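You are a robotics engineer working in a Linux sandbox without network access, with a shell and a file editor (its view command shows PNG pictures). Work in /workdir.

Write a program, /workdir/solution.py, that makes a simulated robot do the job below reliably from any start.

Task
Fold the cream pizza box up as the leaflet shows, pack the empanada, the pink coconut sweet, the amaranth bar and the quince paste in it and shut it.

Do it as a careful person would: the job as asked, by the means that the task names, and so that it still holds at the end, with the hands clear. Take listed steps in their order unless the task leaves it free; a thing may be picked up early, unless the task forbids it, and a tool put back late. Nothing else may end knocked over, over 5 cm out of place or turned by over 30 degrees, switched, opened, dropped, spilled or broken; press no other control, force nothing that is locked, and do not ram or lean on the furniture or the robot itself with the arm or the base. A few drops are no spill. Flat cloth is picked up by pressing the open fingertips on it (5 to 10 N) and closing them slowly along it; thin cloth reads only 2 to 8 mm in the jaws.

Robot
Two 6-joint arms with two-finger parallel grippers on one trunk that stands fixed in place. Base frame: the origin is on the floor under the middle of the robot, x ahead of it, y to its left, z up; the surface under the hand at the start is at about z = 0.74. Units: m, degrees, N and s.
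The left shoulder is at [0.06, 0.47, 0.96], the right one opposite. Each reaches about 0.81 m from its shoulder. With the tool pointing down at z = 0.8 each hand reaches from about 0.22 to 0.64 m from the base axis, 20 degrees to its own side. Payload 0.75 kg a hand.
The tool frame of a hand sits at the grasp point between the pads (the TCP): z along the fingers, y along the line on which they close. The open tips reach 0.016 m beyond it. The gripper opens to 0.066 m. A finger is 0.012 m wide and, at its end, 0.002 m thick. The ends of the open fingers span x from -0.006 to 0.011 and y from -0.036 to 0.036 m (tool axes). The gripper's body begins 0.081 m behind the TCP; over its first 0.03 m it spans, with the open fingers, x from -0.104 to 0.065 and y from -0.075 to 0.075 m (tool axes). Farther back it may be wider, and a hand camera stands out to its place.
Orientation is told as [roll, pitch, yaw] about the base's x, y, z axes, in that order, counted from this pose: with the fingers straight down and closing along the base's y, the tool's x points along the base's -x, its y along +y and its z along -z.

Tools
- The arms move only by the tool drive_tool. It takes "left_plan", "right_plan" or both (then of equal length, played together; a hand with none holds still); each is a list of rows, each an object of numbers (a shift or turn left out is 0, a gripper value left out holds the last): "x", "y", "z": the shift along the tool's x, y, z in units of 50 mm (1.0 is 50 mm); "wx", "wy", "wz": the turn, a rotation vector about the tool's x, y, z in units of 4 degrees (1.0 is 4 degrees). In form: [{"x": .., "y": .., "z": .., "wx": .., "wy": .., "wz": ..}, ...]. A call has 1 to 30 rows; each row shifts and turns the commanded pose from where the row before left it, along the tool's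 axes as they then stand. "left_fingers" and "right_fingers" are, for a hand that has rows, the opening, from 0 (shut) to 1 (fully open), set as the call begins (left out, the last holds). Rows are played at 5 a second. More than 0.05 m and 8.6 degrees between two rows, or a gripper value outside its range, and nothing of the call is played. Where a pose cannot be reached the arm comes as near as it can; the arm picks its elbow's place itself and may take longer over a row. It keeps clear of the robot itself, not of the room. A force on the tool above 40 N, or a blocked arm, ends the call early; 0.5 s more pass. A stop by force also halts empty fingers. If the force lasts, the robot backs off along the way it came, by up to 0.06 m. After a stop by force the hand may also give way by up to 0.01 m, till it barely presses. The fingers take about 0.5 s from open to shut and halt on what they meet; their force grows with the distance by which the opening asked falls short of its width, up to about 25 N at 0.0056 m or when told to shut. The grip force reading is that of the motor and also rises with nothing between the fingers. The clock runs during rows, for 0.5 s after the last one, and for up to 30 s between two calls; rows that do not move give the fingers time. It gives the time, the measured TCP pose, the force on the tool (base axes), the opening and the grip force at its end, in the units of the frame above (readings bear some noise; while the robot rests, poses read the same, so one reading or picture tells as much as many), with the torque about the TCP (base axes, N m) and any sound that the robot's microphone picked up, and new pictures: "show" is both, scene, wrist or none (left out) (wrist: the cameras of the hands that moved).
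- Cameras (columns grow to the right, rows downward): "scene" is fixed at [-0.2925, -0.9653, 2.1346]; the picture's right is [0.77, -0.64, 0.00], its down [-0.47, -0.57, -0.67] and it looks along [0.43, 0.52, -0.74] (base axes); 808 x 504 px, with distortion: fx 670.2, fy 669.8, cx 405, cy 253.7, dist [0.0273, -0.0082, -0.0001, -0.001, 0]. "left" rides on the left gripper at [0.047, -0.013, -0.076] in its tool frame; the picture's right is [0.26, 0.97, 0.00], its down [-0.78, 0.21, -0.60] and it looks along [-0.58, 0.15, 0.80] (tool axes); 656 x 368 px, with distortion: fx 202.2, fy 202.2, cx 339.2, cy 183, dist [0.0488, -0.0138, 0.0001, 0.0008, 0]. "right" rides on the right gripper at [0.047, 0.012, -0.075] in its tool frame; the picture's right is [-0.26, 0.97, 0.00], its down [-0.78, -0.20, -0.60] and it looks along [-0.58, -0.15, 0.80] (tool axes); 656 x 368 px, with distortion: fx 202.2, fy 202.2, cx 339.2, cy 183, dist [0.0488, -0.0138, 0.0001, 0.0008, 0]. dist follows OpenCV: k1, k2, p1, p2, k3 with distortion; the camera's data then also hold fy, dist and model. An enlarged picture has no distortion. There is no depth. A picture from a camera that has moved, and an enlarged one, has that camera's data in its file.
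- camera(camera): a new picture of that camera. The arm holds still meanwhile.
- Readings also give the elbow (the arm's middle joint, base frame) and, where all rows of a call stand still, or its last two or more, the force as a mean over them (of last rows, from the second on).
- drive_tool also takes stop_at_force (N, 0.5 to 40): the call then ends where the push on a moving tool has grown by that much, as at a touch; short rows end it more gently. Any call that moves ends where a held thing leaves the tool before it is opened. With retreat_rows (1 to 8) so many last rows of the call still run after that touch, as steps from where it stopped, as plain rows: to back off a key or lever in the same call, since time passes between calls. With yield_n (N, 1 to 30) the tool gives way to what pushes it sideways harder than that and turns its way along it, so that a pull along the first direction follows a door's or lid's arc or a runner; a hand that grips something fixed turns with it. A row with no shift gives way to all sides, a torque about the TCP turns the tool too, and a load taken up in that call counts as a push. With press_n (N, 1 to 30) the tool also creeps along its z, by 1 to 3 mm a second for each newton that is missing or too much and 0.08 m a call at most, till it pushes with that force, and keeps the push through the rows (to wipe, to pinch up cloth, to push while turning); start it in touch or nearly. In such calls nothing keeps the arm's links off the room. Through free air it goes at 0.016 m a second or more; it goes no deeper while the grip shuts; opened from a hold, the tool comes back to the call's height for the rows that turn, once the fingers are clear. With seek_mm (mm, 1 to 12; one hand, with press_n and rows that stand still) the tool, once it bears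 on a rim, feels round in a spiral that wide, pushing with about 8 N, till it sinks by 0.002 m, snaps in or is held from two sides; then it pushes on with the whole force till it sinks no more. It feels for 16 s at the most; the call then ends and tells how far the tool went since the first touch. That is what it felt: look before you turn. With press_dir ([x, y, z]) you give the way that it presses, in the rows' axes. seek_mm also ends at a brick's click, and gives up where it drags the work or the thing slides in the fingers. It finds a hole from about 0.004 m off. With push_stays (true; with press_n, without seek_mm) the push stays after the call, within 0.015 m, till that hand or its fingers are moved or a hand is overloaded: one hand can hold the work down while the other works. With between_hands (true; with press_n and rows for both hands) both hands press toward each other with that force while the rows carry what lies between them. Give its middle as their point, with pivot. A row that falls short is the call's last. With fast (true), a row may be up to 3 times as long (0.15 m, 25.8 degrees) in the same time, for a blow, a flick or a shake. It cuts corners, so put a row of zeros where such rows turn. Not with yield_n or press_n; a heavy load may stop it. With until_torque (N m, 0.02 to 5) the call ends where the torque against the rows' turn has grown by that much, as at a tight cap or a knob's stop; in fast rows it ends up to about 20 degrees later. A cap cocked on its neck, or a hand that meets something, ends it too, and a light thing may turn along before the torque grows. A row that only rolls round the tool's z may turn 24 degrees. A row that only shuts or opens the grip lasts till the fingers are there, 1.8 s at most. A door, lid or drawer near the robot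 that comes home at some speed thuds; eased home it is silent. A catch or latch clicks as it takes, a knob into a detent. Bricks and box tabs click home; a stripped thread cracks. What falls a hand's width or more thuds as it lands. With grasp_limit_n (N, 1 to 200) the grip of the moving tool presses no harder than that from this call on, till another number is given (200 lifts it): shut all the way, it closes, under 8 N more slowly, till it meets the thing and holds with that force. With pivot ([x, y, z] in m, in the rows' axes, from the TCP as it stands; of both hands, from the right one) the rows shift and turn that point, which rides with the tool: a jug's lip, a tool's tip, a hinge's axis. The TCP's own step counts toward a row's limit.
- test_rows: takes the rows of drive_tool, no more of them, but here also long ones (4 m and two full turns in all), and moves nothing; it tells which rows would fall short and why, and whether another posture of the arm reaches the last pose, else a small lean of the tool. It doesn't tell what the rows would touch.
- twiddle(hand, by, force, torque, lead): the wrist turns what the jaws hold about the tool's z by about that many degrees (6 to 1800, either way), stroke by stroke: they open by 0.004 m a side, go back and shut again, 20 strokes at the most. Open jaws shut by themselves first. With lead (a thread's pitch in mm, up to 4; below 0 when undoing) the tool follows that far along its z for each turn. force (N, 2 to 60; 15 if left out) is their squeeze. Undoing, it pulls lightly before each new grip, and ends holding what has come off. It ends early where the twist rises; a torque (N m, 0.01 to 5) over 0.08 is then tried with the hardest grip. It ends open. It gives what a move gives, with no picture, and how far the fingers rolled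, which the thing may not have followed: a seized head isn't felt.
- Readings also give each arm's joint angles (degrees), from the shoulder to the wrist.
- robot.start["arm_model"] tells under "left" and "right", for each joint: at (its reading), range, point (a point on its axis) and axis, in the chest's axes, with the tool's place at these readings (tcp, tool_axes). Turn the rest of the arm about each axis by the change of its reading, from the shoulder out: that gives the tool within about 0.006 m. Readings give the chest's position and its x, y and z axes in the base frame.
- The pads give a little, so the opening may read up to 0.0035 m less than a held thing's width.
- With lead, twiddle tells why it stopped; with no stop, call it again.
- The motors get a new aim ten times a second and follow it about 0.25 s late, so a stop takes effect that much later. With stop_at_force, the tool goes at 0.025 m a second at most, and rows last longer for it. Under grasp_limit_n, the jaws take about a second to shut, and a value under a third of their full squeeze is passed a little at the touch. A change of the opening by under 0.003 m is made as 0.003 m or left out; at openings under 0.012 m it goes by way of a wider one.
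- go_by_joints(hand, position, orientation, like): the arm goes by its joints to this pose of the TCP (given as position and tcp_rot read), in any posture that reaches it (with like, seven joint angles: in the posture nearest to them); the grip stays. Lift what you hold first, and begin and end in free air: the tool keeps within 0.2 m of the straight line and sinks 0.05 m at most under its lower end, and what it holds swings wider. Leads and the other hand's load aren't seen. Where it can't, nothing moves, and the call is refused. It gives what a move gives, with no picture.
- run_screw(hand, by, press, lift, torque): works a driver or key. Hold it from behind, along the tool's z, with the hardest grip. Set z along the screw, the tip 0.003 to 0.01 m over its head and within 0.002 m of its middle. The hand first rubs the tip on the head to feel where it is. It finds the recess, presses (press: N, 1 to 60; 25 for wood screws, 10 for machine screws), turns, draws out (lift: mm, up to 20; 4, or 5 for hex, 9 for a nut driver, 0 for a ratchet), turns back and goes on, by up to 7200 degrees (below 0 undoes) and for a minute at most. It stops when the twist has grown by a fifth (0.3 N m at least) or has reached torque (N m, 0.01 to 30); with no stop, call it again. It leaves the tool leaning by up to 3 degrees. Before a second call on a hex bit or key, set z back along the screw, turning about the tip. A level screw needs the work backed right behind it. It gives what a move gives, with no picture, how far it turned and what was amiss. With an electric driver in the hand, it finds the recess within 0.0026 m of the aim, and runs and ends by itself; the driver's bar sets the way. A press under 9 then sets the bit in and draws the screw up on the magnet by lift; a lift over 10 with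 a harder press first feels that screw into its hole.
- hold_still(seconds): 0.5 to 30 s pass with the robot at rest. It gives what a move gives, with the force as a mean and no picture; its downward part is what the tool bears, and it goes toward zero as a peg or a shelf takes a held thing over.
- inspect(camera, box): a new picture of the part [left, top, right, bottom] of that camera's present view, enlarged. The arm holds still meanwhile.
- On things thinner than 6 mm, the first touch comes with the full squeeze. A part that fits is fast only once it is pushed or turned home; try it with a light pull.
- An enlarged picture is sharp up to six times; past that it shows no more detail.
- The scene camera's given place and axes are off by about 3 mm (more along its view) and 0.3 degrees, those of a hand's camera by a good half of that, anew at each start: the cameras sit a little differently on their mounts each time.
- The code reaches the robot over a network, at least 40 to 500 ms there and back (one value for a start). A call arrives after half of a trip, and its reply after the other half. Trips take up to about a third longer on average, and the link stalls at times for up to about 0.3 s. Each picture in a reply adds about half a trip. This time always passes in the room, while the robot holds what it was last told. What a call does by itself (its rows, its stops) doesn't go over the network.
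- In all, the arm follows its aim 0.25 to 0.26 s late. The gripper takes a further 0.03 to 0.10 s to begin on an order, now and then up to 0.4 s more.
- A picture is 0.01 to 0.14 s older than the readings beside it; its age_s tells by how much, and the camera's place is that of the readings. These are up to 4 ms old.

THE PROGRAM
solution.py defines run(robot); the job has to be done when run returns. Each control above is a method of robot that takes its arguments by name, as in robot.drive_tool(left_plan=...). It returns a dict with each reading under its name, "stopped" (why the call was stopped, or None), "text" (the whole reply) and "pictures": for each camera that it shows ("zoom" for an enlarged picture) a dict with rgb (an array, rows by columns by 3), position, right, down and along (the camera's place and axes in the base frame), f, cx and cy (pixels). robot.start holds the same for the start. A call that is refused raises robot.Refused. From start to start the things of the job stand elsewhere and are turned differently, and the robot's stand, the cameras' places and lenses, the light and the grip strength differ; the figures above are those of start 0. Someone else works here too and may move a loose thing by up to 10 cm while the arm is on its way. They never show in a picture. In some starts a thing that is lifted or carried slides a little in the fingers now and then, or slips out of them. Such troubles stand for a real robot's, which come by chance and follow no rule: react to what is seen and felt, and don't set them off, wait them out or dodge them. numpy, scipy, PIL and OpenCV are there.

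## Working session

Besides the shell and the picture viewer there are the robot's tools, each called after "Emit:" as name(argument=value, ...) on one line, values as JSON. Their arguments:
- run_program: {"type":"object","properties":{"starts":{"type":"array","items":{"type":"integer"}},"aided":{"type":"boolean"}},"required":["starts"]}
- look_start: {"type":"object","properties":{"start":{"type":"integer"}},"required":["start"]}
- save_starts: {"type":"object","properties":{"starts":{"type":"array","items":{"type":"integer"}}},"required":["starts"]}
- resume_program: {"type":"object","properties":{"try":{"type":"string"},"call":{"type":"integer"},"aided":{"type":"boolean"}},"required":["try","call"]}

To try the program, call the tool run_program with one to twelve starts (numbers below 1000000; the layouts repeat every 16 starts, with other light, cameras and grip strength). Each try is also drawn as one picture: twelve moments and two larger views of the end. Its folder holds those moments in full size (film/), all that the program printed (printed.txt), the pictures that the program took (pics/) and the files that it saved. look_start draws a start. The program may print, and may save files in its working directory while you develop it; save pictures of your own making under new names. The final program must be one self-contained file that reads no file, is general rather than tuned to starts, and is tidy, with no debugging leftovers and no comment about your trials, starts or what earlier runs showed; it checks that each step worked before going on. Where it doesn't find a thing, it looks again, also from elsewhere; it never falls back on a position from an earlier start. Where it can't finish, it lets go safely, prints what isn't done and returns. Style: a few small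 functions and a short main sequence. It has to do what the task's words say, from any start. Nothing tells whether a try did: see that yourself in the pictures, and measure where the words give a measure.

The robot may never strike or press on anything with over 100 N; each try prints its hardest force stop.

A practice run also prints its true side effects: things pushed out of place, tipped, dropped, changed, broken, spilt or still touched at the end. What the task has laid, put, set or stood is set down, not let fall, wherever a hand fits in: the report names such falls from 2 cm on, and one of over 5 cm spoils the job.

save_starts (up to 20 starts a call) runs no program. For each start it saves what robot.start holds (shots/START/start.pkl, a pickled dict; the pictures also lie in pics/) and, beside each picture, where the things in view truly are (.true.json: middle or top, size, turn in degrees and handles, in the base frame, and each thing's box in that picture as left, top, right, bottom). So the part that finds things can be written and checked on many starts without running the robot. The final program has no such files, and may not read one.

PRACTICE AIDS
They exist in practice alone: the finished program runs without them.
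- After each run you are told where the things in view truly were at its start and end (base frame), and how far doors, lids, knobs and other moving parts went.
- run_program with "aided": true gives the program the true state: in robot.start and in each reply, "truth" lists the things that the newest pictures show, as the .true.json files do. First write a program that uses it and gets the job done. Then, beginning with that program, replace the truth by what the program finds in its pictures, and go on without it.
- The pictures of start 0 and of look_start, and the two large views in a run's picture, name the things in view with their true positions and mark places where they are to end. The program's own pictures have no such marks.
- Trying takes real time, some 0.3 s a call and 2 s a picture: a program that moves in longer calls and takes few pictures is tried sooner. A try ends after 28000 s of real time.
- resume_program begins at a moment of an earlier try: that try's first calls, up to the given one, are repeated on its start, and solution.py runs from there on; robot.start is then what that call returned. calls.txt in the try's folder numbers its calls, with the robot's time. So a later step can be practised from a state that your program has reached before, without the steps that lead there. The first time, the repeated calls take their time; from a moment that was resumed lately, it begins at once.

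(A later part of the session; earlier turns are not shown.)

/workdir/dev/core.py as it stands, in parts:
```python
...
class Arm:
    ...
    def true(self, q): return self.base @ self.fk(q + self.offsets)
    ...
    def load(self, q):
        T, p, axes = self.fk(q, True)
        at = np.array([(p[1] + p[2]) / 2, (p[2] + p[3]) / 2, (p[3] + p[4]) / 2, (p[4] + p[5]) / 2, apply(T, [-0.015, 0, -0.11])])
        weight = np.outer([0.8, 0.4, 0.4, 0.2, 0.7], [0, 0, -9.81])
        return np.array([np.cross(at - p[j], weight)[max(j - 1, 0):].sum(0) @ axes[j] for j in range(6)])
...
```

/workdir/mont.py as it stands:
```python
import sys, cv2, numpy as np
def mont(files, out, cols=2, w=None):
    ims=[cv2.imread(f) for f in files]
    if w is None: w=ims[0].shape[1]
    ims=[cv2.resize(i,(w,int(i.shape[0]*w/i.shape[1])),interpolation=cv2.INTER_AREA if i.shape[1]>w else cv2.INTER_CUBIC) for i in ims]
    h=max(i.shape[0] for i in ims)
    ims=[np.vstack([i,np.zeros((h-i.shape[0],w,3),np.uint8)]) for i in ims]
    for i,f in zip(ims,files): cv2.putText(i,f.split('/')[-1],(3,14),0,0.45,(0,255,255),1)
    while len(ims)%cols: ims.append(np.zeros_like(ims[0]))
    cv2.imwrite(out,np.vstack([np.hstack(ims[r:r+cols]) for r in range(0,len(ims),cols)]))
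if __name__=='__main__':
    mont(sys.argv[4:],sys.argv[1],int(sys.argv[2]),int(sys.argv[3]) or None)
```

Emit:
run_program(starts=[1], aided=true)

```text
start 1: the program crashed; ended at 63 s after 37 calls; force stops 0; side effects: none; picture: runs/009_start1/film.png
truly, at the start (base frame, m): cream pizza box middle [0.428, 0.063, 0.741], turned 1.0 degrees; empanada middle [0.444, -0.359, 0.759], turned -163.0 degrees; cream pizza box inside top [0.428, 0.065, 0.743], turned 1.0 degrees; pink coconut sweet middle [0.413, -0.279, 0.759], turned 107.0 degrees; amaranth bar middle [0.512, -0.249, 0.758], turned -167.0 degrees; quince paste middle [0.542, -0.328, 0.758], turned -159.0 degrees; cream pizza box left side middle [0.322, 0.062, 0.741], turned to 0.0 degrees (shut 90.0, open 0.0); sweets board middle [0.478, -0.303, 0.744], turned 107.0 degrees; cream pizza box left front ear middle [0.323, -0.05, 0.741], turned to -0.0 degrees (shut 90.0, open 0.0); cream pizza box front wall middle [0.429, -0.048, 0.741], turned to -0.0 degrees (shut 90.0, open 0.0); cream pizza box wall top middle [0.429, -0.076, 0.741], turned to -0.0 degrees (shut 90.0, open 0.0); cream pizza box left back ear middle [0.321, 0.173, 0.741], turned to 0.0 degrees (shut 90.0, open 0.0); cream pizza box back wall middle [0.427, 0.175, 0.741], turned to -0.0 degrees (shut 90.0, open 0.0); cream pizza box inner wall middle [0.43, -0.103, 0.741], turned to 0.0 degrees (shut 90.0, open 0.0); cream pizza box right side middle [0.534, 0.065, 0.741], turned to 0.0 degrees (shut 90.0, open 0.0); cream pizza box right front ear middle [0.535, -0.048, 0.741], turned to -0.0 degrees (shut 90.0, open 0.0)
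truly, at the end (base frame, m): cream pizza box middle [0.531, 0.047, 0.742], turned 4.0 degrees; empanada middle [0.444, -0.359, 0.759], turned -163.0 degrees; cream pizza box inside top [0.531, 0.049, 0.743], turned 4.0 degrees; pink coconut sweet middle [0.413, -0.279, 0.759], turned 107.0 degrees; amaranth bar middle [0.512, -0.249, 0.758], turned -167.0 degrees; quince paste middle [0.542, -0.328, 0.758], turned -159.0 degrees; cream pizza box left side middle [0.427, 0.04, 0.75], turned to 20.6 degrees (shut 90.0, open 0.0); cream pizza box left back ear middle [0.419, 0.151, 0.75], turned to -0.0 degrees (shut 90.0, open 0.0); cream pizza box left front ear middle [0.434, -0.072, 0.75], turned to -0.0 degrees (shut 90.0, open 0.0); cream pizza box back wall middle [0.524, 0.158, 0.742], turned to -0.0 degrees (shut 90.0, open 0.0); cream pizza box front wall middle [0.538, -0.064, 0.742], turned to 0.1 degrees (shut 90.0, open 0.0); cream pizza box wall top middle [0.54, -0.092, 0.742], turned to 0.0 degrees (shut 90.0, open 0.0); cream pizza box left lid wing middle [0.421, 0.261, 0.742], turned to 0.6 degrees (shut 90.0, open 0.0); cream pizza box inner wall middle [0.542, -0.119, 0.742], turned to 0.0 degrees (shut 90.0, open 0.0); cream pizza box right side middle [0.637, 0.054, 0.742], turned to 0.4 degrees (shut 90.0, open 0.0); cream pizza box lid middle [0.517, 0.264, 0.741], turned to -0.0 degrees (shut 90.0, open 0.0)
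truly, parts that move: cream pizza box left side turns from 90 (shut) to 0 (open) degrees: 0 at the start, 0 to 50.6 on the way, 20.6 at the end; cream pizza box left front ear turns from 90 (shut) to 0 (open) degrees: -0 at the start, -0 to -0 on the way, -0 at the end; cream pizza box front wall turns from 90 (shut) to 0 (open) degrees: -0 at the start, -0 to 0.3 on the way, 0.1 at the end; cream pizza box wall top turns from 90 (shut) to 0 (open) degrees: -0 at the start, -0 to -0 on the way, 0 at the end; cream pizza box left back ear turns from 90 (shut) to 0 (open) degrees: 0 at the start, 0 to 0 on the way, -0 at the end; cream pizza box back wall turns from 90 (shut) to 0 (open) degrees: -0 at the start, -0.3 to 0.1 on the way, -0 at the end; cream pizza box inner wall turns from 90 (shut) to 0 (open) degrees: 0 at the start, 0 to 0 on the way, 0 at the end; cream pizza box right side turns from 90 (shut) to 0 (open) degrees: 0 at the start, -0.1 to 0.4 on the way, 0.4 at the end
Traceback (most recent call last):
  File "solution.py", line 208, in run
    rig.move({L:at(A,Rr(phi),1.5)},push={L:-Z*5},rate=3,grip={L:0},rest=2);show('tilt %d'%phi)
    ~~~~~~~~^^^^^^^^^^^^^^^^^^^^^^^^^^^^^^^^^^^^^^^^^^^^^^^^^^^^^^^^^^^^^^
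  File "solution.py", line 121, in move
    if gap(a.true(q), T)[0] > 1e-3: raise RuntimeError(f'{a.hand} out of reach {T[:3,3]*1000} {np.degrees(q)}')
                                    ^^^^^^^^^^^^^^^^^^^^^^^^^^^^^^^^^^^^^^^^^^^^^^^^^^^^^^^^^^^^^^^^^^^^^^^^^^^
RuntimeError: left out of reach [439.1  52.9 760.5] [ 42.8  69.8  30.3  14.2  90.6 -43.4]
```

```bash
cd /workdir; D=$(ls -td runs/*/ | head -1); cat $D/log.txt; python3 mont.py tmp/a.png 3 600 $(ls $D/pics/*.png | grep -v -e 000_ -e scene)
```

```text
press A [-78.   10.9   3.3] B [-135.5   11.1    0. ] w 57.6 sq 0.1 Fz 17.6 box(428,63,741|1 t0) 
close A [-81.4  10.4   3.1] B [-130.6   10.5    0.4] w 49.2 sq 8.5 Fz 16.3 box(427,63,741|0 t0) 
roll 10 A [-81.1  10.6   3.4] B [-129.2   10.8   11.7] w 48.8 sq 9.9 Fz 18.2 box(427,63,741|0 t0) SL13 
roll 20 A [-81.1  10.2   3.5] B [-126.7   10.4   19.8] w 48.4 sq 9.2 Fz 19.4 box(427,63,741|0 t0) SL23 
roll 30 A [-80.9  10.5   3.8] B [-122.6   10.6   27.6] w 48.0 sq 8.4 Fz 19.6 box(427,63,741|1 t0) SL33 
roll 38 A [-82.6  10.4   3.8] B [-119.3   10.7   31.9] w 46.2 sq 10.7 Fz 20.8 box(429,62,741|1 t0) SL40 
roll 45 A [-82.5  10.3   4.1] B [-115.4   10.7   36.2] w 46.0 sq 9.4 Fz 21.7 box(430,62,741|1 t0) SL46 
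open A [-82.2  10.8   6.4] B [-124.7   11.3   48.7] w 60.0 sq 0.5 Fz -8.4 box(433,63,745|2 t1) SL19 
back A [-82.5   7.9   5.9] B [-142.5    8.2    6. ] w 60.0 sq 0.1 Fz -5.5 box(438,66,742|2 t0) SL19 WL0 
press A [-83.6  10.3   3.1] B [-143.6   10.7    2.8] w 60.0 sq 0.0 Fz 18.4 box(438,66,742|2 t0) SL17 WL0 
close 50 A [-83.6  10.4   3.4] B [-133.2   10.8    3. ] w 49.6 sq 0.0 Fz 16.9 box(437,66,742|2 t0) SL17 WL0 
close 40 A [-83.6  10.3   2.9] B [-127.8   10.8    2.9] w 44.2 sq 8.8 Fz 18.1 box(436,66,742|2 t0) SL17 WL0 
roll 15 A [-83.1  10.7   3.6] B [-125.9   11.3   14.7] w 44.2 sq 8.6 Fz 18.9 box(437,66,741|2 t0) SL31 WL0 
roll 30 A [-82.5  10.    3.9] B [-121.    10.5   25.7] w 44.2 sq 8.9 Fz 19.7 box(437,65,741|2 t0) SL46 WL0 
open A [-83.3  10.1   4.4] B [-135.5   10.6   34.4] w 60.2 sq 0.2 Fz -5.3 box(441,64,742|3 t0) SL20 WL0 
back A [-76.5   8.9   5.7] B [-136.7    8.9    6. ] w 60.2 sq 0.0 Fz -6.0 box(441,64,742|3 t0) SL20 WL0 
press A [-77.8  11.8   3.1] B [-137.4   11.8    2.7] w 59.6 sq 0.1 Fz 19.3 box(441,64,741|3 t0) SL20 WL0 
close 50 A [-77.7  11.9   3.2] B [-127.7   12.     3.1] w 50.0 sq 0.1 Fz 14.8 box(440,64,741|2 t0) SL20 WL0 
close 40 A [-77.6  11.9   3.1] B [-126.6   12.     3.3] w 49.0 sq 8.9 Fz 19.2 box(440,64,741|2 t0) SL20 WL0 
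roll 15 A [-77.8  11.7   3.5] B [-124.1   11.8   15.4] w 47.8 sq 9.2 Fz 17.1 box(440,64,741|2 t0) SL36 WL0 
roll 30 A [-82.9  11.6   4.3] B [-119.9   12.    25.4] w 42.6 sq 11.3 Fz 20.0 box(442,64,741|3 t0) SL50 WL0 
tilt 0 A [-95.1  11.5  10.4] B [-123.5   11.8   10.2] w 28.4 sq 11.0 Fz 4.6 box(467,61,741|3 t0) SL29 WL0 
open A [-93.7  15.2   9.6] B [-123.6   15.6    4.4] w 30.4 sq 0.3 Fz -5.2 box(467,61,742|3 t0) SL22 WL0 
wait A [-94.   15.7  10.2] B [-124.    16.1    5. ] w 30.4 sq 0.1 Fz -6.9 box(467,61,742|3 t0) SL22 WL0 
tilt 10 A [-96.   15.2  15.6] B [-120.    15.6   19.7] w 24.4 sq 8.9 Fz 21.8 box(492,51,741|4 t0) SL41 WL0 
open A [-96.4  17.7   9.4] B [-126.7   17.8    6.7] w 30.4 sq 0.0 Fz -6.0 box(498,55,742|3 t0) SL22 WL0 
wait A [-96.7  17.8  10. ] B [-127.    18.     7.3] w 30.4 sq 0.2 Fz -5.0 box(498,55,742|3 t0) SL22 WL0 
tilt 20 A [-95.6  17.3  17.5] B [-118.8   18.    25.7] w 24.6 sq 10.0 Fz 22.2 box(524,43,741|4 t0) SL46 WL0 
open A [-98.9  18.7   9.6] B [-128.7   19.1    9.6] w 29.8 sq 0.0 Fz -4.4 box(531,47,741|4 t0) SL20 WL0 
wait A [-99.3  19.   10.1] B [-129.1   19.4   10. ] w 29.8 sq 0.2 Fz -4.5 box(531,47,742|4 t0) SL20 WL0 
```

View /workdir/tmp/a.png

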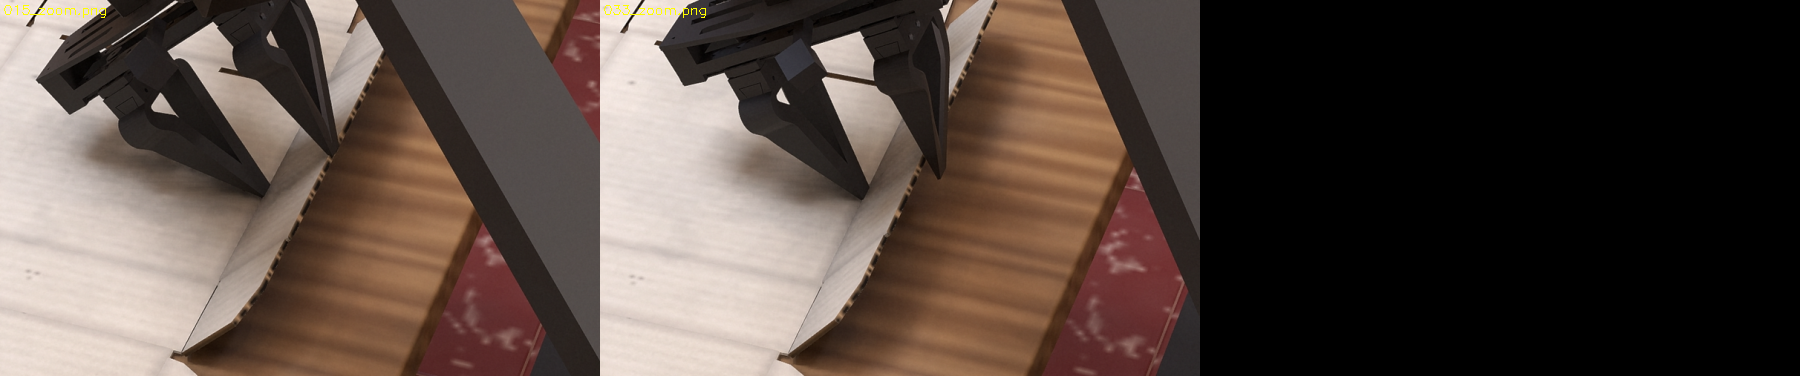

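```bash
cd /workdir; ls; ls dev; cat dev/core.py
```

```text
__pycache__
dev
geo.py
mk.sh
mont.py
pics
rect.py
runs
shots
solution.py
start0
tmp
aid.py
cal.py
core.py
e1.py
flatfit.py
kin.py
lib0.py
import json, pickle, time
import cv2
import numpy as np
from scipy.spatial.transform import Rotation as Rot
np.set_printoptions(precision=1, suppress=True, linewidth=200)
MM = 0.001
DOWN = np.diag([-1.0, 1.0, -1.0])
X, Y, Z = np.eye(3)
LOG = open('log.txt', 'a')
def log(*a): print(*a, file=LOG, flush=True)

def pose(p=(0, 0, 0), R=np.eye(3)):
    T = np.eye(4); T[:3, :3] = R; T[:3, 3] = p
    return T
def rotvec(v): return cv2.Rodrigues(np.asarray(v, float))[0]
def turn(axis, degrees): return rotvec(np.asarray(axis, float) * np.radians(degrees))
def logrot(R): return Rot.from_matrix(R).as_rotvec()
def twist(x): return pose(x[:3], rotvec(x[3:]))
def rpy(r): return Rot.from_euler('xyz', r, degrees=True).as_matrix() @ DOWN
def to_rpy(R): return Rot.from_matrix(R @ DOWN).as_euler('xyz', degrees=True)
def inv(T): return pose(-T[:3, :3].T @ T[:3, 3], T[:3, :3].T)
def apply(T, P): return np.asarray(P) @ T[:3, :3].T + T[:3, 3]
def blend(A, B, s):
    return pose(A[:3, 3] + s * (B[:3, 3] - A[:3, 3]), rotvec(s * logrot(B[:3, :3] @ A[:3, :3].T)) @ A[:3, :3])
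def gap(A, B): return np.linalg.norm(A[:3, 3] - B[:3, 3]), np.degrees(np.linalg.norm(logrot(A[:3, :3].T @ B[:3, :3])))

BAND = np.radians([0.14, 0.47, 0.47, 0.14, 0.24, 0.15])
BAND_PER_LOAD = np.radians([0, 0.085, 0, 0, 0, 0])
SAG_PER_LOAD = np.radians([0, -0.17, -0.05, -0.3, -0.1, 0])
SAG = np.radians([0, -0.1, -0.1, 0, 0, 0])
GIVE = np.radians([0.6, 0.23, 0.25, 1.5, 1.0, 1.5])

class Arm:
    def __init__(self, robot, hand, start):
        self.hand = hand
        model = start['arm_model'][hand]
        chest = np.array(start['chest position'])
        self.use = use = [i for i, (lo, hi) in enumerate(model['range']) if hi > lo]
        self.q0 = np.radians([model['at'][i] for i in use])
        self.lo, self.hi = np.radians([model['range'][i] for i in use]).T
        self.pts = np.array([model['point'][i] for i in use]) + chest
        self.axes = np.array([model['axis'][i] for i in use])
        self.axes /= np.linalg.norm(self.axes, axis=1)[:, None]
        self.T0 = pose(np.array(model['tcp']) + chest, Rot.from_matrix(np.array(model['tool_axes']).T).as_matrix())
        self.offsets, self.base, self.mount = np.zeros(6), np.eye(4), np.eye(4)
        self.way, self.trim = np.zeros(6), np.zeros(6)
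        self.read(start)
        self.aim, self.cmd = self.q, self.fk(self.q)
    def fk(self, q, full=False):
        T = np.eye(4); pts = []; axes = []
        for p, a, d in zip(self.pts, self.axes, q - self.q0):
            pts.append(apply(T, p)); axes.append(T[:3, :3] @ a)
            R = rotvec(a * d)
            T = T @ pose(p - R @ p, R)
        T = T @ self.T0
        return (T, np.array(pts), np.array(axes)) if full else T
    def jac(self, q):
        T, pts, axes = self.fk(q, True)
        return T, np.vstack([np.cross(axes, T[:3, 3] - pts).T, axes.T])
    def ik(self, T, q):
        for _ in range(40):
            Tq, J = self.jac(q)
            e = np.r_[T[:3, 3] - Tq[:3, 3], logrot(T[:3, :3] @ Tq[:3, :3].T)]
            if np.abs(e).max() < 1e-6: break
            d = np.linalg.solve(J.T @ J + 1e-6 * np.eye(6), J.T @ e)
            q = np.clip(q + d * min(1, 0.3 / np.abs(d).max()), self.lo, self.hi)
        return q
    def true(self, q): return self.base @ self.fk(q + self.offsets)
    def joints(self, T, q): return self.ik(inv(self.base) @ T, q + self.offsets) - self.offsets
    @property
    def T(self): return self.true(self.q)
    def read(self, r):
        h = self.hand
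        self.q = self.ik(pose(r[h + '_position'], rpy(r[h + '_tcp_rot'])), np.radians(r[h + '_joint angles'])[self.use])
        self.width, self.squeeze, self.force = r[h + '_grip_width'], r[h + '_grasp_force'], np.array(r[h + '_ft_force'])
    def load(self, q):
        T, p, axes = self.fk(q, True)
        at = np.array([(p[1] + p[2]) / 2, (p[2] + p[3]) / 2, (p[3] + p[4]) / 2, (p[4] + p[5]) / 2, apply(T, [-0.015, 0, -0.11])])
        weight = np.outer([0.8, 0.4, 0.4, 0.2, 0.7], [0, 0, -9.81])
        return np.array([np.cross(at - p[j], weight)[max(j - 1, 0):].sum(0) @ axes[j] for j in range(6)])
    def row(self, q, push=None):
        self.way = np.clip(self.way + (q - self.aim) / np.radians(0.06), -1, 1)
        self.aim = q
        g = self.load(q)
        lead = self.way * (BAND + BAND_PER_LOAD * np.abs(g)) + SAG + SAG_PER_LOAD * g + self.trim
        if push is not None:
            lead = lead + GIVE * (self.jac(q)[1][:3].T @ push)
        T = self.fk(q + lead)
        D = inv(self.cmd) @ T
        self.cmd = T
        return dict(zip(('x', 'y', 'z', 'wx', 'wy', 'wz'), np.r_[D[:3, 3] / 0.05, np.degrees(logrot(D[:3, :3])) / 4].tolist()))

class Rig:
    def __init__(self, robot, start=None):
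        self.robot = robot
        self.L, self.R = self.arms = [Arm(robot, h, start or robot.start) for h in ('left', 'right')]
        self.reply = robot.start
    def take(self, r):
        self.reply = r
        for a in self.arms: a.read(r)
        if r['stopped']:
            log('STOPPED', r['stopped'])
            for a in self.arms:
                if a.hand + ' hand' in r['stopped']: a.aim, a.cmd = a.q, a.fk(a.q)
        return r
    def jump(self, arm, T):
        q = arm.joints(T, arm.q); arm.cmd = arm.fk(q); arm.aim = q; arm.way = np.zeros(6)
        like = np.zeros(7); like[arm.use] = np.degrees(q)
        self.take(self.robot.go_by_joints(hand=arm.hand, position=arm.cmd[:3, 3].tolist(), orientation=to_rpy(arm.cmd[:3, :3]).tolist(), like=like.tolist()))
    def move(self, paths, step=0.025, rate=6, grip={}, push={}, rest=0, **kw):
        """paths: arm -> list of true poses (equal lengths), passed one after the other."""
        paths = {a: (p if isinstance(p, list) else [p]) for a, p in paths.items()}
        last = {a: a.true(a.aim) for a in paths}
        rows = {a: [] for a in paths}
        for k in range(len(next(iter(paths.values())))):
            n = max(1, *[int(np.ceil(max(np.array(gap(last[a], p[k])) / [step, rate]) - 1e-6)) for a, p in paths.items()])
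            for a, p in paths.items():
                for i in range(n):
                    T = blend(last[a], p[k], (i + 1) / n)
                    q = a.joints(T, a.aim)
                    if gap(a.true(q), T)[0] > 1e-3: raise RuntimeError(f'{a.hand} out of reach {T[:3,3]*1000} {np.degrees(q)}')
                    rows[a].append(a.row(q, push.get(a)))
                last[a] = p[k]
        for a in rows: rows[a] += [{}] * rest
        for i in range(0, len(next(iter(rows.values()))), 30):
            args = {a.hand + '_plan': r[i:i + 30] for a, r in rows.items()}
            args.update({a.hand + '_fingers': float(np.clip(w / 0.066, 0, 1)) for a, w in grip.items()})
            r = self.take(self.robot.drive_tool(**args, **kw))
            if 'short' in r['text']: log('SHORT', r['text'].split('\n')[-1])
        return r
    def settle(self, arm, tol=0.6 * MM, tries=4):
        """Trim the command until the read pose is at the aim (free air only)."""
        for _ in range(tries):
            d, a = gap(arm.T, arm.true(arm.aim))
            if d < tol and a < 0.6: break
            e = arm.aim - arm.q
            turned = (np.sign(e) != np.sign(arm.way)) & (np.abs(e) > np.radians(0.05))
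            arm.trim = arm.trim + np.where(turned, 0.3, 0.8) * np.clip(e, -0.01, 0.01)
            arm.way = np.where(turned, np.sign(e), arm.way)
            self.take(self.robot.drive_tool(**{arm.hand + '_plan': [arm.row(arm.aim), {}]}))
        arm.trim = arm.trim * 0
```

```bash
cd /workdir; cat dev/aid.py dev/cal.py dev/e1.py; cat dev/flatfit.py; cat mk.sh mont.py
```

```text
SHORT={'left side':'SL','right side':'SR','left front ear':'FL','right front ear':'FR','left back ear':'BL','right back ear':'BR','front wall':'FW','wall top':'WT','inner wall':'IW','back wall':'BW','lid':'LID','left lid wing':'WL','right lid wing':'WR','lid flap':'LF'}
def truth(r): return {t['name']:t for t in r.get('truth',[])}
def tstr(r):
    T=truth(r); s=''
    b=T.get('cream pizza box')
    if b: s+='box(%d,%d,%d|%d t%d) '%(*np.round(np.array(b['centre'])*1000),b['yaw'],b['tilt'])
    for n,k in SHORT.items():
        t=T.get('cream pizza box '+n)
        if t and abs(t['now'])>0.5: s+='%s%d '%(k,t['now'])
    return s
def true_box(r):
    T=truth(r); b=T['cream pizza box']; c=np.array(b['centre'][:2]); yaw=np.radians(b['yaw'])
    piv={'left side':(-81.5,0),'right side':(81.5,0),'front wall':(0,-86.5),'back wall':(0,86.7)}
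    A=[(0,0),(0,1.8)];Bp=[c,T['cream pizza box inside']['top'][:2]] if 'cream pizza box inside' in T else [c,c]
    for n,p in piv.items():
        if 'cream pizza box '+n in T: A.append(p);Bp.append(T['cream pizza box '+n]['pivot'][:2])
    A=np.array(A)/1000;Bp=np.array(Bp); a=A-A.mean(0);bb=Bp-Bp.mean(0)
    y2=np.arctan2((a[:,0]*bb[:,1]-a[:,1]*bb[:,0]).sum(),(a*bb).sum()) if len(A)>3 else yaw
    yaw=np.clip(y2,yaw-0.0087,yaw+0.0087); R=rotvec([0,0,yaw])
    return pose(np.r_[Bp.mean(0)-R[:2,:2]@A.mean(0),0.74],R)
def zoom_at(rig,p,half=0.15,cam='scene'):
    c=START['pictures']['scene']; v=np.array(p)-c['position']; z=v@c['along']
    u=c['cx']+c['f']*(v@c['right'])/z; w=c['cy']+c['f']*(v@c['down'])/z; h=c['f']*half/z
    return rig.robot.inspect(camera='scene',box=[int(max(0,u-h*1.6)),int(max(0,w-h)),int(min(808,u+h*1.6)),int(min(504,w+h))])
CAL={(1, 'left'): ([0.009083871593972366, 0.003628461105524203, 0.004912411365220552, -0.03471140981618252, 0.0030570085588597037, -0.01541906881832119], [[0.9999767580003673, 7.636320575642343e-05, -0.006817450237124572, 0.0071103036423883215], [-9.729033323819988e-05, 0.9999952847629984, -0.0030693625333066475, -0.0011747843579498762], [0.006817183704868285, 0.00306995446718918, 0.9999720503023589, -0.0011878384802597175], [0.0, 0.0, 0.0, 1.0]]), (1, 'right'): ([-0.019457788267359617, 0.0045143756335115845, -0.0033179780740790962, 0.06254334723225664, 0.04248094354518099, -0.008008173704398385], [[0.9999999663433004, 0.00018278519840920904, 0.00018412759030187088, 0.00890220816727303], [-0.0001815289549530967, 0.9999768649838514, -0.006799745900160341, 0.00078939201102185], [-0.00018536622341058827, 0.00679971224681429, 0.9999768645087364, 0.004368319523781139], [0.0, 0.0, 0.0, 1.0]]), (4, 'left'): ([0.0005168458444195339, 0.0013651959458459016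, -0.002670582782506575, -0.004811440787563558, 0.011378229076430877, 0.05161228490052584], [[0.9999990698028758, 5.089564828173395e-06, 0.0013639528875713566, 0.0004214874281738487], [-5.333655260722725e-06, 0.9999999839734134, 0.00017895453354570574, -0.0023440120093953243], [-0.0013639519549111475, -0.00017896164193720724, 0.9999990538034501, 0.0008417014864585681], [0.0, 0.0, 0.0, 1.0]]), (4, 'right'): ([0.011382443039385267, 0.006546212631769848, -0.006250698346313675, -0.040589493060101595, 0.03218384947967512, -0.03252214168773621], [[0.9999996529715686, -0.00011202272853722552, 0.0008255347665375716, 0.005253455616429446], [0.00011021742475780752, 0.999997603421378, 0.002186550621379366, -0.001121866360158763], [-0.0008257777314452871, -0.0021864588742681193, 0.9999972687406349, 0.0005919482307231716], [0.0, 0.0, 0.0, 1.0]])}
TIP=np.array([0.003,0,0.016])
def run(robot):
    global START; START=robot.start
    rig=Rig(robot); L,R=rig.arms
    for a in rig.arms: a.offsets,a.base=map(np.array,CAL[1,a.hand])
    B=true_box(robot.start)
    def at(p,Rm,y=0):
        Rm=B[:3,:3]@Rm; return pose(apply(B,np.array(p)*MM)-Rm@(TIP+[0,y*MM,0]),Rm)
    def show(tag,a=L):
        T=inv(true_box(rig.reply))@a.T; w=a.width/2
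        log(tag,'A',apply(T,TIP+[0,w,0])/MM,'B',apply(T,TIP-[0,w,0])/MM,'w %.1f sq %.1f'%(a.width/MM,a.squeeze),'Fz',a.force[2],tstr(rig.reply))
    R0=turn(Z,-90)@DOWN   # tool y along +u
    rig.jump(R,pose([0.3,-0.3,0.95],DOWN))
    rig.jump(L,at([-100,20,120],R0))
    robot.camera(camera='scene')
    Rr=lambda phi: turn(Y,phi)@R0
    P={L:-Z*12}
    A=[-77,10,3]; U=[-77,10,15]
    rig.move({L:at(U,Rr(-3.3),29)},grip={L:0.058},grasp_limit_n=200)
    rig.move({L:at(A,Rr(-3.3),29)},step=0.004)
    rig.move({L:at(A,Rr(-3.3),29)},push=P);show('press')
    rig.move({L:at(A,Rr(-3.3),27)},push=P,grip={L:0.03},grasp_limit_n=10,rest=2);show('close')
    for phi in (10,20,30,38,45):
        rig.move({L:at(A,Rr(phi),L.width/2/MM)},push=P,rate=3);show('roll %d'%phi)
        if L.width<0.04: break
    zoom_at(rig,apply(B,[-0.1,0.02,0.02]),0.09)
    for k in range(2):
        rig.move({L:at([-75,10,6],Rr(phi),30)},grip={L:0.06},rest=1);show('open')
        B=true_box(rig.reply)
        rig.move({L:at([-76,10,6],Rr(0),30)});show('back')
        rig.move({L:at(A,Rr(0),30)},push=P);show('press')
        for w in (50,40,30,20,10,0):
            if w>L.width/MM: continue
            rig.move({L:at(A,Rr(0),w/2+1.5)},push=P,grip={L:w*MM},rest=1);show('close %d'%w)
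            if L.width>(w+4)*MM: break
        if L.width<0.01: break
        for phi in (15,30):
            rig.move({L:at(A,Rr(phi),L.width/2/MM)},push=P,rate=3,grip={L:0});show('roll %d'%phi)
    zoom_at(rig,apply(B,[-0.1,0.02,0.02]),0.09)
    A=[-79.5,10,3]
    for phi in (0,10,20,30):
        rig.move({L:at(A,Rr(phi),1.5)},push={L:-Z*5},rate=3,grip={L:0},rest=2);show('tilt %d'%phi)
        rig.move({L:at([-81.5,10,8],Rr(phi/2-10),0)},grip={L:0.03},rest=2);show('open')
        rig.take(robot.hold_still(seconds=4)); show('wait')
        B=true_box(rig.reply)
    rig.move({L:at([-81.5,10,80],Rr(0),0)});show('up')
    for i in range(3): rig.take(robot.hold_still(seconds=20)); show('wait')
    zoom_at(rig,apply(B,[-0.1,0.02,0.02]),0.09)
exec(open('/workdir/dev/lib0.py').read()); exec(open('/workdir/dev/kin.py').read())
from scipy.ndimage import map_coordinates, gaussian_filter
HALF=[(0,-190.8),(28,-190.8),(28,-193.8),(61,-193.8),(61,-190.8),(75.5,-190.8),(78.7,-142.4),(78.7,-137.5),(82.6,-137.5),(82.6,-86.5),(84.5,-83.2),(84.5,-144.2),(118.6,-144.2),(128.7,-123.5),(128.7,-83.2),(130.7,-83.2),(130.7,83.2),(128.7,83.2),(128.7,119),(118.6,138.6),(84.5,138.6),(84.5,83.2),(81.5,86.5),(81.5,135.6),(77.3,135.6),(77.3,140.2),(88,143.8),(98,152.2),(109,168),(118,186),(118,275),(77.3,291.5),(77.3,299),(72.3,299),(60.9,339.2),(0,339.2)]
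OUT=np.array(HALF+[(-u,v) for u,v in HALF[::-1][1:-1]])/1000
def campose(c):
    return pose(c['position'],Rot.from_matrix(np.array([c['right'],c['down'],c['along']]).T).as_matrix())
def project(c,T,P):
    d=(P-T[:3,3])@T[:3,:3]; z=np.maximum(d[...,2],1e-3); x=d[...,0]/z;y=d[...,1]/z
    if 'dist' in c:
        k1,k2,p1,p2,k3=c['dist']; r=np.minimum(x*x+y*y,4.5); g=1+k1*r+k2*r*r
        x,y=x*g+2*p1*x*y+p2*(r+2*x*x), y*g+p1*(r+2*y*y)+2*p2*x*y
    return np.stack([c['f']*x+c['cx'],c.get('fy',c['f'])*y+c['cy']],-1)
def samples():
    P=[];N=[]
    for a,b in zip(OUT,np.roll(OUT,-1,0)):
        L=np.linalg.norm(b-a)
        if L<0.009: continue
        m=(a+b)/2
        if 0.08<abs(m[0])<0.086 : continue
        n=int(L/0.003); t=(b-a)/L
        for s in np.linspace(0.002,L-0.002,n): P.append(a+t*s);N.append([t[1],-t[0]])
    return np.c_[P,np.full(len(P),0.0015)],np.c_[N,np.zeros(len(N))]
SP,SN=samples()
def twist(x): return pose(x[:3],rotvec(x[3:]))
def fit(c,T,B,ranges=(25,15,10,6,4,3,3,2)):
    im=c['rgb'].astype(np.float32); blue=gaussian_filter(im[...,2],0.6); red=im[...,0]
    P=SP@B[:3,:3].T+B[:3,3]; N=SN@B[:3,:3].T
    for rg in ranges:
        p=project(c,T,P); t=project(c,T,P+np.cross([0,0,1],N)*0.001)-p; n=np.c_[t[:,1],-t[:,0]]; n/=np.linalg.norm(n,axis=1)[:,None]+1e-9
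        n*=np.sign(((project(c,T,P+N*0.001)-p)*n).sum(1))[:,None]
        s=np.arange(-rg-2,rg+2.01,0.5); S=p[:,None]+n[:,None]*s[None,:,None]
        v=map_coordinates(blue,[S[...,1],S[...,0]],order=1,cval=0); vr=map_coordinates(red,[S[...,1],S[...,0]],order=1,cval=0)
        g=v[:,3:-5]-v[:,5:-3]; g=g*(v[:,:-8]>110)*(vr[:,8:]>1.25*v[:,8:])*(vr[:,8:]>60)
        i=g.argmax(1); ar=np.arange(len(i)); i=np.clip(i,1,g.shape[1]-2); a,b,cc=g[ar,i-1],g[ar,i],g[ar,i+1]
        off=s[4:-4][i]+0.5*np.clip(0.5*(a-cc)/(a-2*b+cc-1e-6),-1,1); ok=(b>12)
        tgt=((p*n).sum(1)+off)[ok]
        if ok.sum()<30: return T,0,9,None
        for it in range(4):
            f=lambda x:(project(c,T@twist(x),P[ok])*n[ok]).sum(1)
            r=tgt-f(np.zeros(6)); J=np.stack([(f(np.eye(6)[k]*1e-5)-f(np.zeros(6)))/1e-5 for k in range(6)],1)
            w=1/(1+(r/max(0.4,rg/6))**2)
            H=J.T@(J*w[:,None]); x=np.linalg.solve(H+np.diag([1e4]*3+[1e3]*3)*(rg>5),J.T@(w*r)); T=T@twist(x)
    return T,int((np.abs(r)<1).sum()),np.sqrt((w*r*r).sum()/w.sum()),H
def rectified(c,T,B,s=3):
    V,U=np.meshgrid(np.arange(-210*s,350*s)/s/1000,np.arange(-140*s,140*s)/s/1000)
    P=np.stack([U,V,np.full_like(U,0.0015)],-1)@B[:3,:3].T+B[:3,3]
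    p=project(c,T,P).astype(np.float32)
    return cv2.remap(c['rgb'],p[...,0],p[...,1],cv2.INTER_CUBIC)
#!/bin/bash
cd /workdir/dev; cat "$@" > ../solution.py; python3 -m py_compile ../solution.py; date +%T
import sys, cv2, numpy as np
def mont(files, out, cols=2, w=None):
    ims=[cv2.imread(f) for f in files]
    if w is None: w=ims[0].shape[1]
    ims=[cv2.resize(i,(w,int(i.shape[0]*w/i.shape[1])),interpolation=cv2.INTER_AREA if i.shape[1]>w else cv2.INTER_CUBIC) for i in ims]
    h=max(i.shape[0] for i in ims)
    ims=[np.vstack([i,np.zeros((h-i.shape[0],w,3),np.uint8)]) for i in ims]
    for i,f in zip(ims,files): cv2.putText(i,f.split('/')[-1],(3,14),0,0.45,(0,255,255),1)
    while len(ims)%cols: ims.append(np.zeros_like(ims[0]))
    cv2.imwrite(out,np.vstack([np.hstack(ims[r:r+cols]) for r in range(0,len(ims),cols)]))
if __name__=='__main__':
    mont(sys.argv[4:],sys.argv[1],int(sys.argv[2]),int(sys.argv[3]) or None)
```

```bash
cd /workdir; ls runs; ls start0/pics pics | head -50; python3 - <<'E'
import json,glob
f=sorted(glob.glob('shots/1/pics/*true.json'))
print(f)
d=json.load(open([x for x in f if 'scene' in x][0]))
for t in (d if isinstance(d,list) else d.get('things',d)): print(t)
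E
```

```text
002_start3
003_start1
004_start1
004_start17
005_start4
006_start3
007_start1
008_start1
009_start1
pics:

start0/pics:
000_left.json
000_left.png
000_right.json
000_right.png
000_scene.json
000_scene.png
['shots/1/pics/000_left.true.json', 'shots/1/pics/000_right.true.json', 'shots/1/pics/000_scene.true.json']
{'name': 'cream pizza box', 'centre': [0.428, 0.063, 0.741], 'size': [0.163, 0.173, 0.003], 'yaw': 1.0, 'tilt': 0, 'foot_top_z': [0.74, 0.743], 'box': [337, 271, 448, 340]}
{'name': 'empanada', 'centre': [0.444, -0.359, 0.759], 'size': [0.079, 0.037, 0.02], 'yaw': -163.0, 'tilt': 0, 'foot_top_z': [0.749, 0.769], 'box': [437, 193, 468, 206]}
{'name': 'cream pizza box inside', 'top': [0.428, 0.065, 0.743], 'size': [0.136, 0.136], 'yaw': 1.0}
{'name': 'pink coconut sweet', 'centre': [0.413, -0.279, 0.759], 'size': [0.046, 0.046, 0.021], 'yaw': 107.0, 'tilt': 0, 'foot_top_z': [0.749, 0.77], 'box': [444, 210, 464, 225]}
{'name': 'amaranth bar', 'centre': [0.512, -0.249, 0.758], 'size': [0.07, 0.036, 0.019], 'yaw': -167.0, 'tilt': 0, 'foot_top_z': [0.749, 0.768], 'box': [394, 207, 425, 223]}
{'name': 'quince paste', 'centre': [0.542, -0.328, 0.758], 'size': [0.05, 0.036, 0.019], 'yaw': -159.0, 'tilt': 0, 'foot_top_z': [0.749, 0.768], 'box': [399, 192, 419, 205]}
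{'name': 'cream pizza box left side', 'centre': [0.322, 0.062, 0.741], 'moves': 'turns', 'axis': [-0.01, 1.0, 0.0], 'pivot': [0.346, 0.062, 0.741], 'now': 0.0, 'shut_open': [90.0, 0.0], 'box': [420, 288, 471, 345]}
{'name': 'sweets board', 'centre': [0.478, -0.303, 0.744], 'size': [0.17, 0.2, 0.009], 'yaw': 107.0, 'tilt': 0, 'foot_top_z': [0.74, 0.749], 'box': [386, 194, 473, 234]}
{'name': 'cream pizza box left front ear', 'centre': [0.323, -0.05, 0.741], 'handles': [[0.333, -0.073, 0.741]], 'moves': 'turns', 'axis': [-1.0, -0.01, 0.0], 'pivot': [0.322, -0.021, 0.741], 'now': -0.0, 'shut_open': [90.0, 0.0], 'box': [449, 273, 475, 293]}
{'name': 'cream pizza box front wall', 'centre': [0.429, -0.048, 0.741], 'moves': 'turns', 'axis': [-1.0, -0.01, 0.0], 'pivot': [0.429, -0.023, 0.741], 'now': -0.0, 'shut_open': [90.0, 0.0], 'box': [373, 259, 456, 287]}
{'name': 'cream pizza box wall top', 'centre': [0.429, -0.076, 0.741], 'moves': 'turns', 'axis': [-1.0, -0.01, 0.0], 'pivot': [0.429, -0.072, 0.741], 'now': -0.0, 'shut_open': [90.0, 0.0], 'box': [383, 259, 454, 274]}
{'name': 'cream pizza box left back ear', 'centre': [0.321, 0.173, 0.741], 'handles': [[0.33, 0.194, 0.741]], 'moves': 'turns', 'axis': [1.0, 0.01, 0.0], 'pivot': [0.32, 0.145, 0.741], 'now': 0.0, 'shut_open': [90.0, 0.0], 'box': [411, 339, 445, 364]}
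{'name': 'cream pizza box back wall', 'centre': [0.427, 0.175, 0.741], 'moves': 'turns', 'axis': [1.0, 0.01, 0.0], 'pivot': [0.427, 0.15, 0.741], 'now': -0.0, 'shut_open': [90.0, 0.0], 'box': [325, 320, 419, 357]}
{'name': 'cream pizza box inner wall', 'centre': [0.43, -0.103, 0.741], 'handles': [[0.43, -0.119, 0.741]], 'moves': 'turns', 'axis': [-1.0, -0.01, 0.0], 'pivot': [0.43, -0.079, 0.741], 'now': 0.0, 'shut_open': [90.0, 0.0], 'box': [383, 247, 459, 272]}
{'name': 'cream pizza box right side', 'centre': [0.534, 0.065, 0.741], 'moves': 'turns', 'axis': [0.01, -1.0, 0.0], 'pivot': [0.509, 0.064, 0.741], 'now': 0.0, 'shut_open': [90.0, 0.0], 'box': [314, 268, 372, 320]}
{'name': 'cream pizza box right front ear', 'centre': [0.535, -0.048, 0.741], 'handles': [[0.531, -0.071, 0.741]], 'moves': 'turns', 'axis': [-1.0, -0.01, 0.0], 'pivot': [0.536, -0.019, 0.741], 'now': -0.0, 'shut_open': [90.0, 0.0], 'box': [351, 255, 381, 272]}
```

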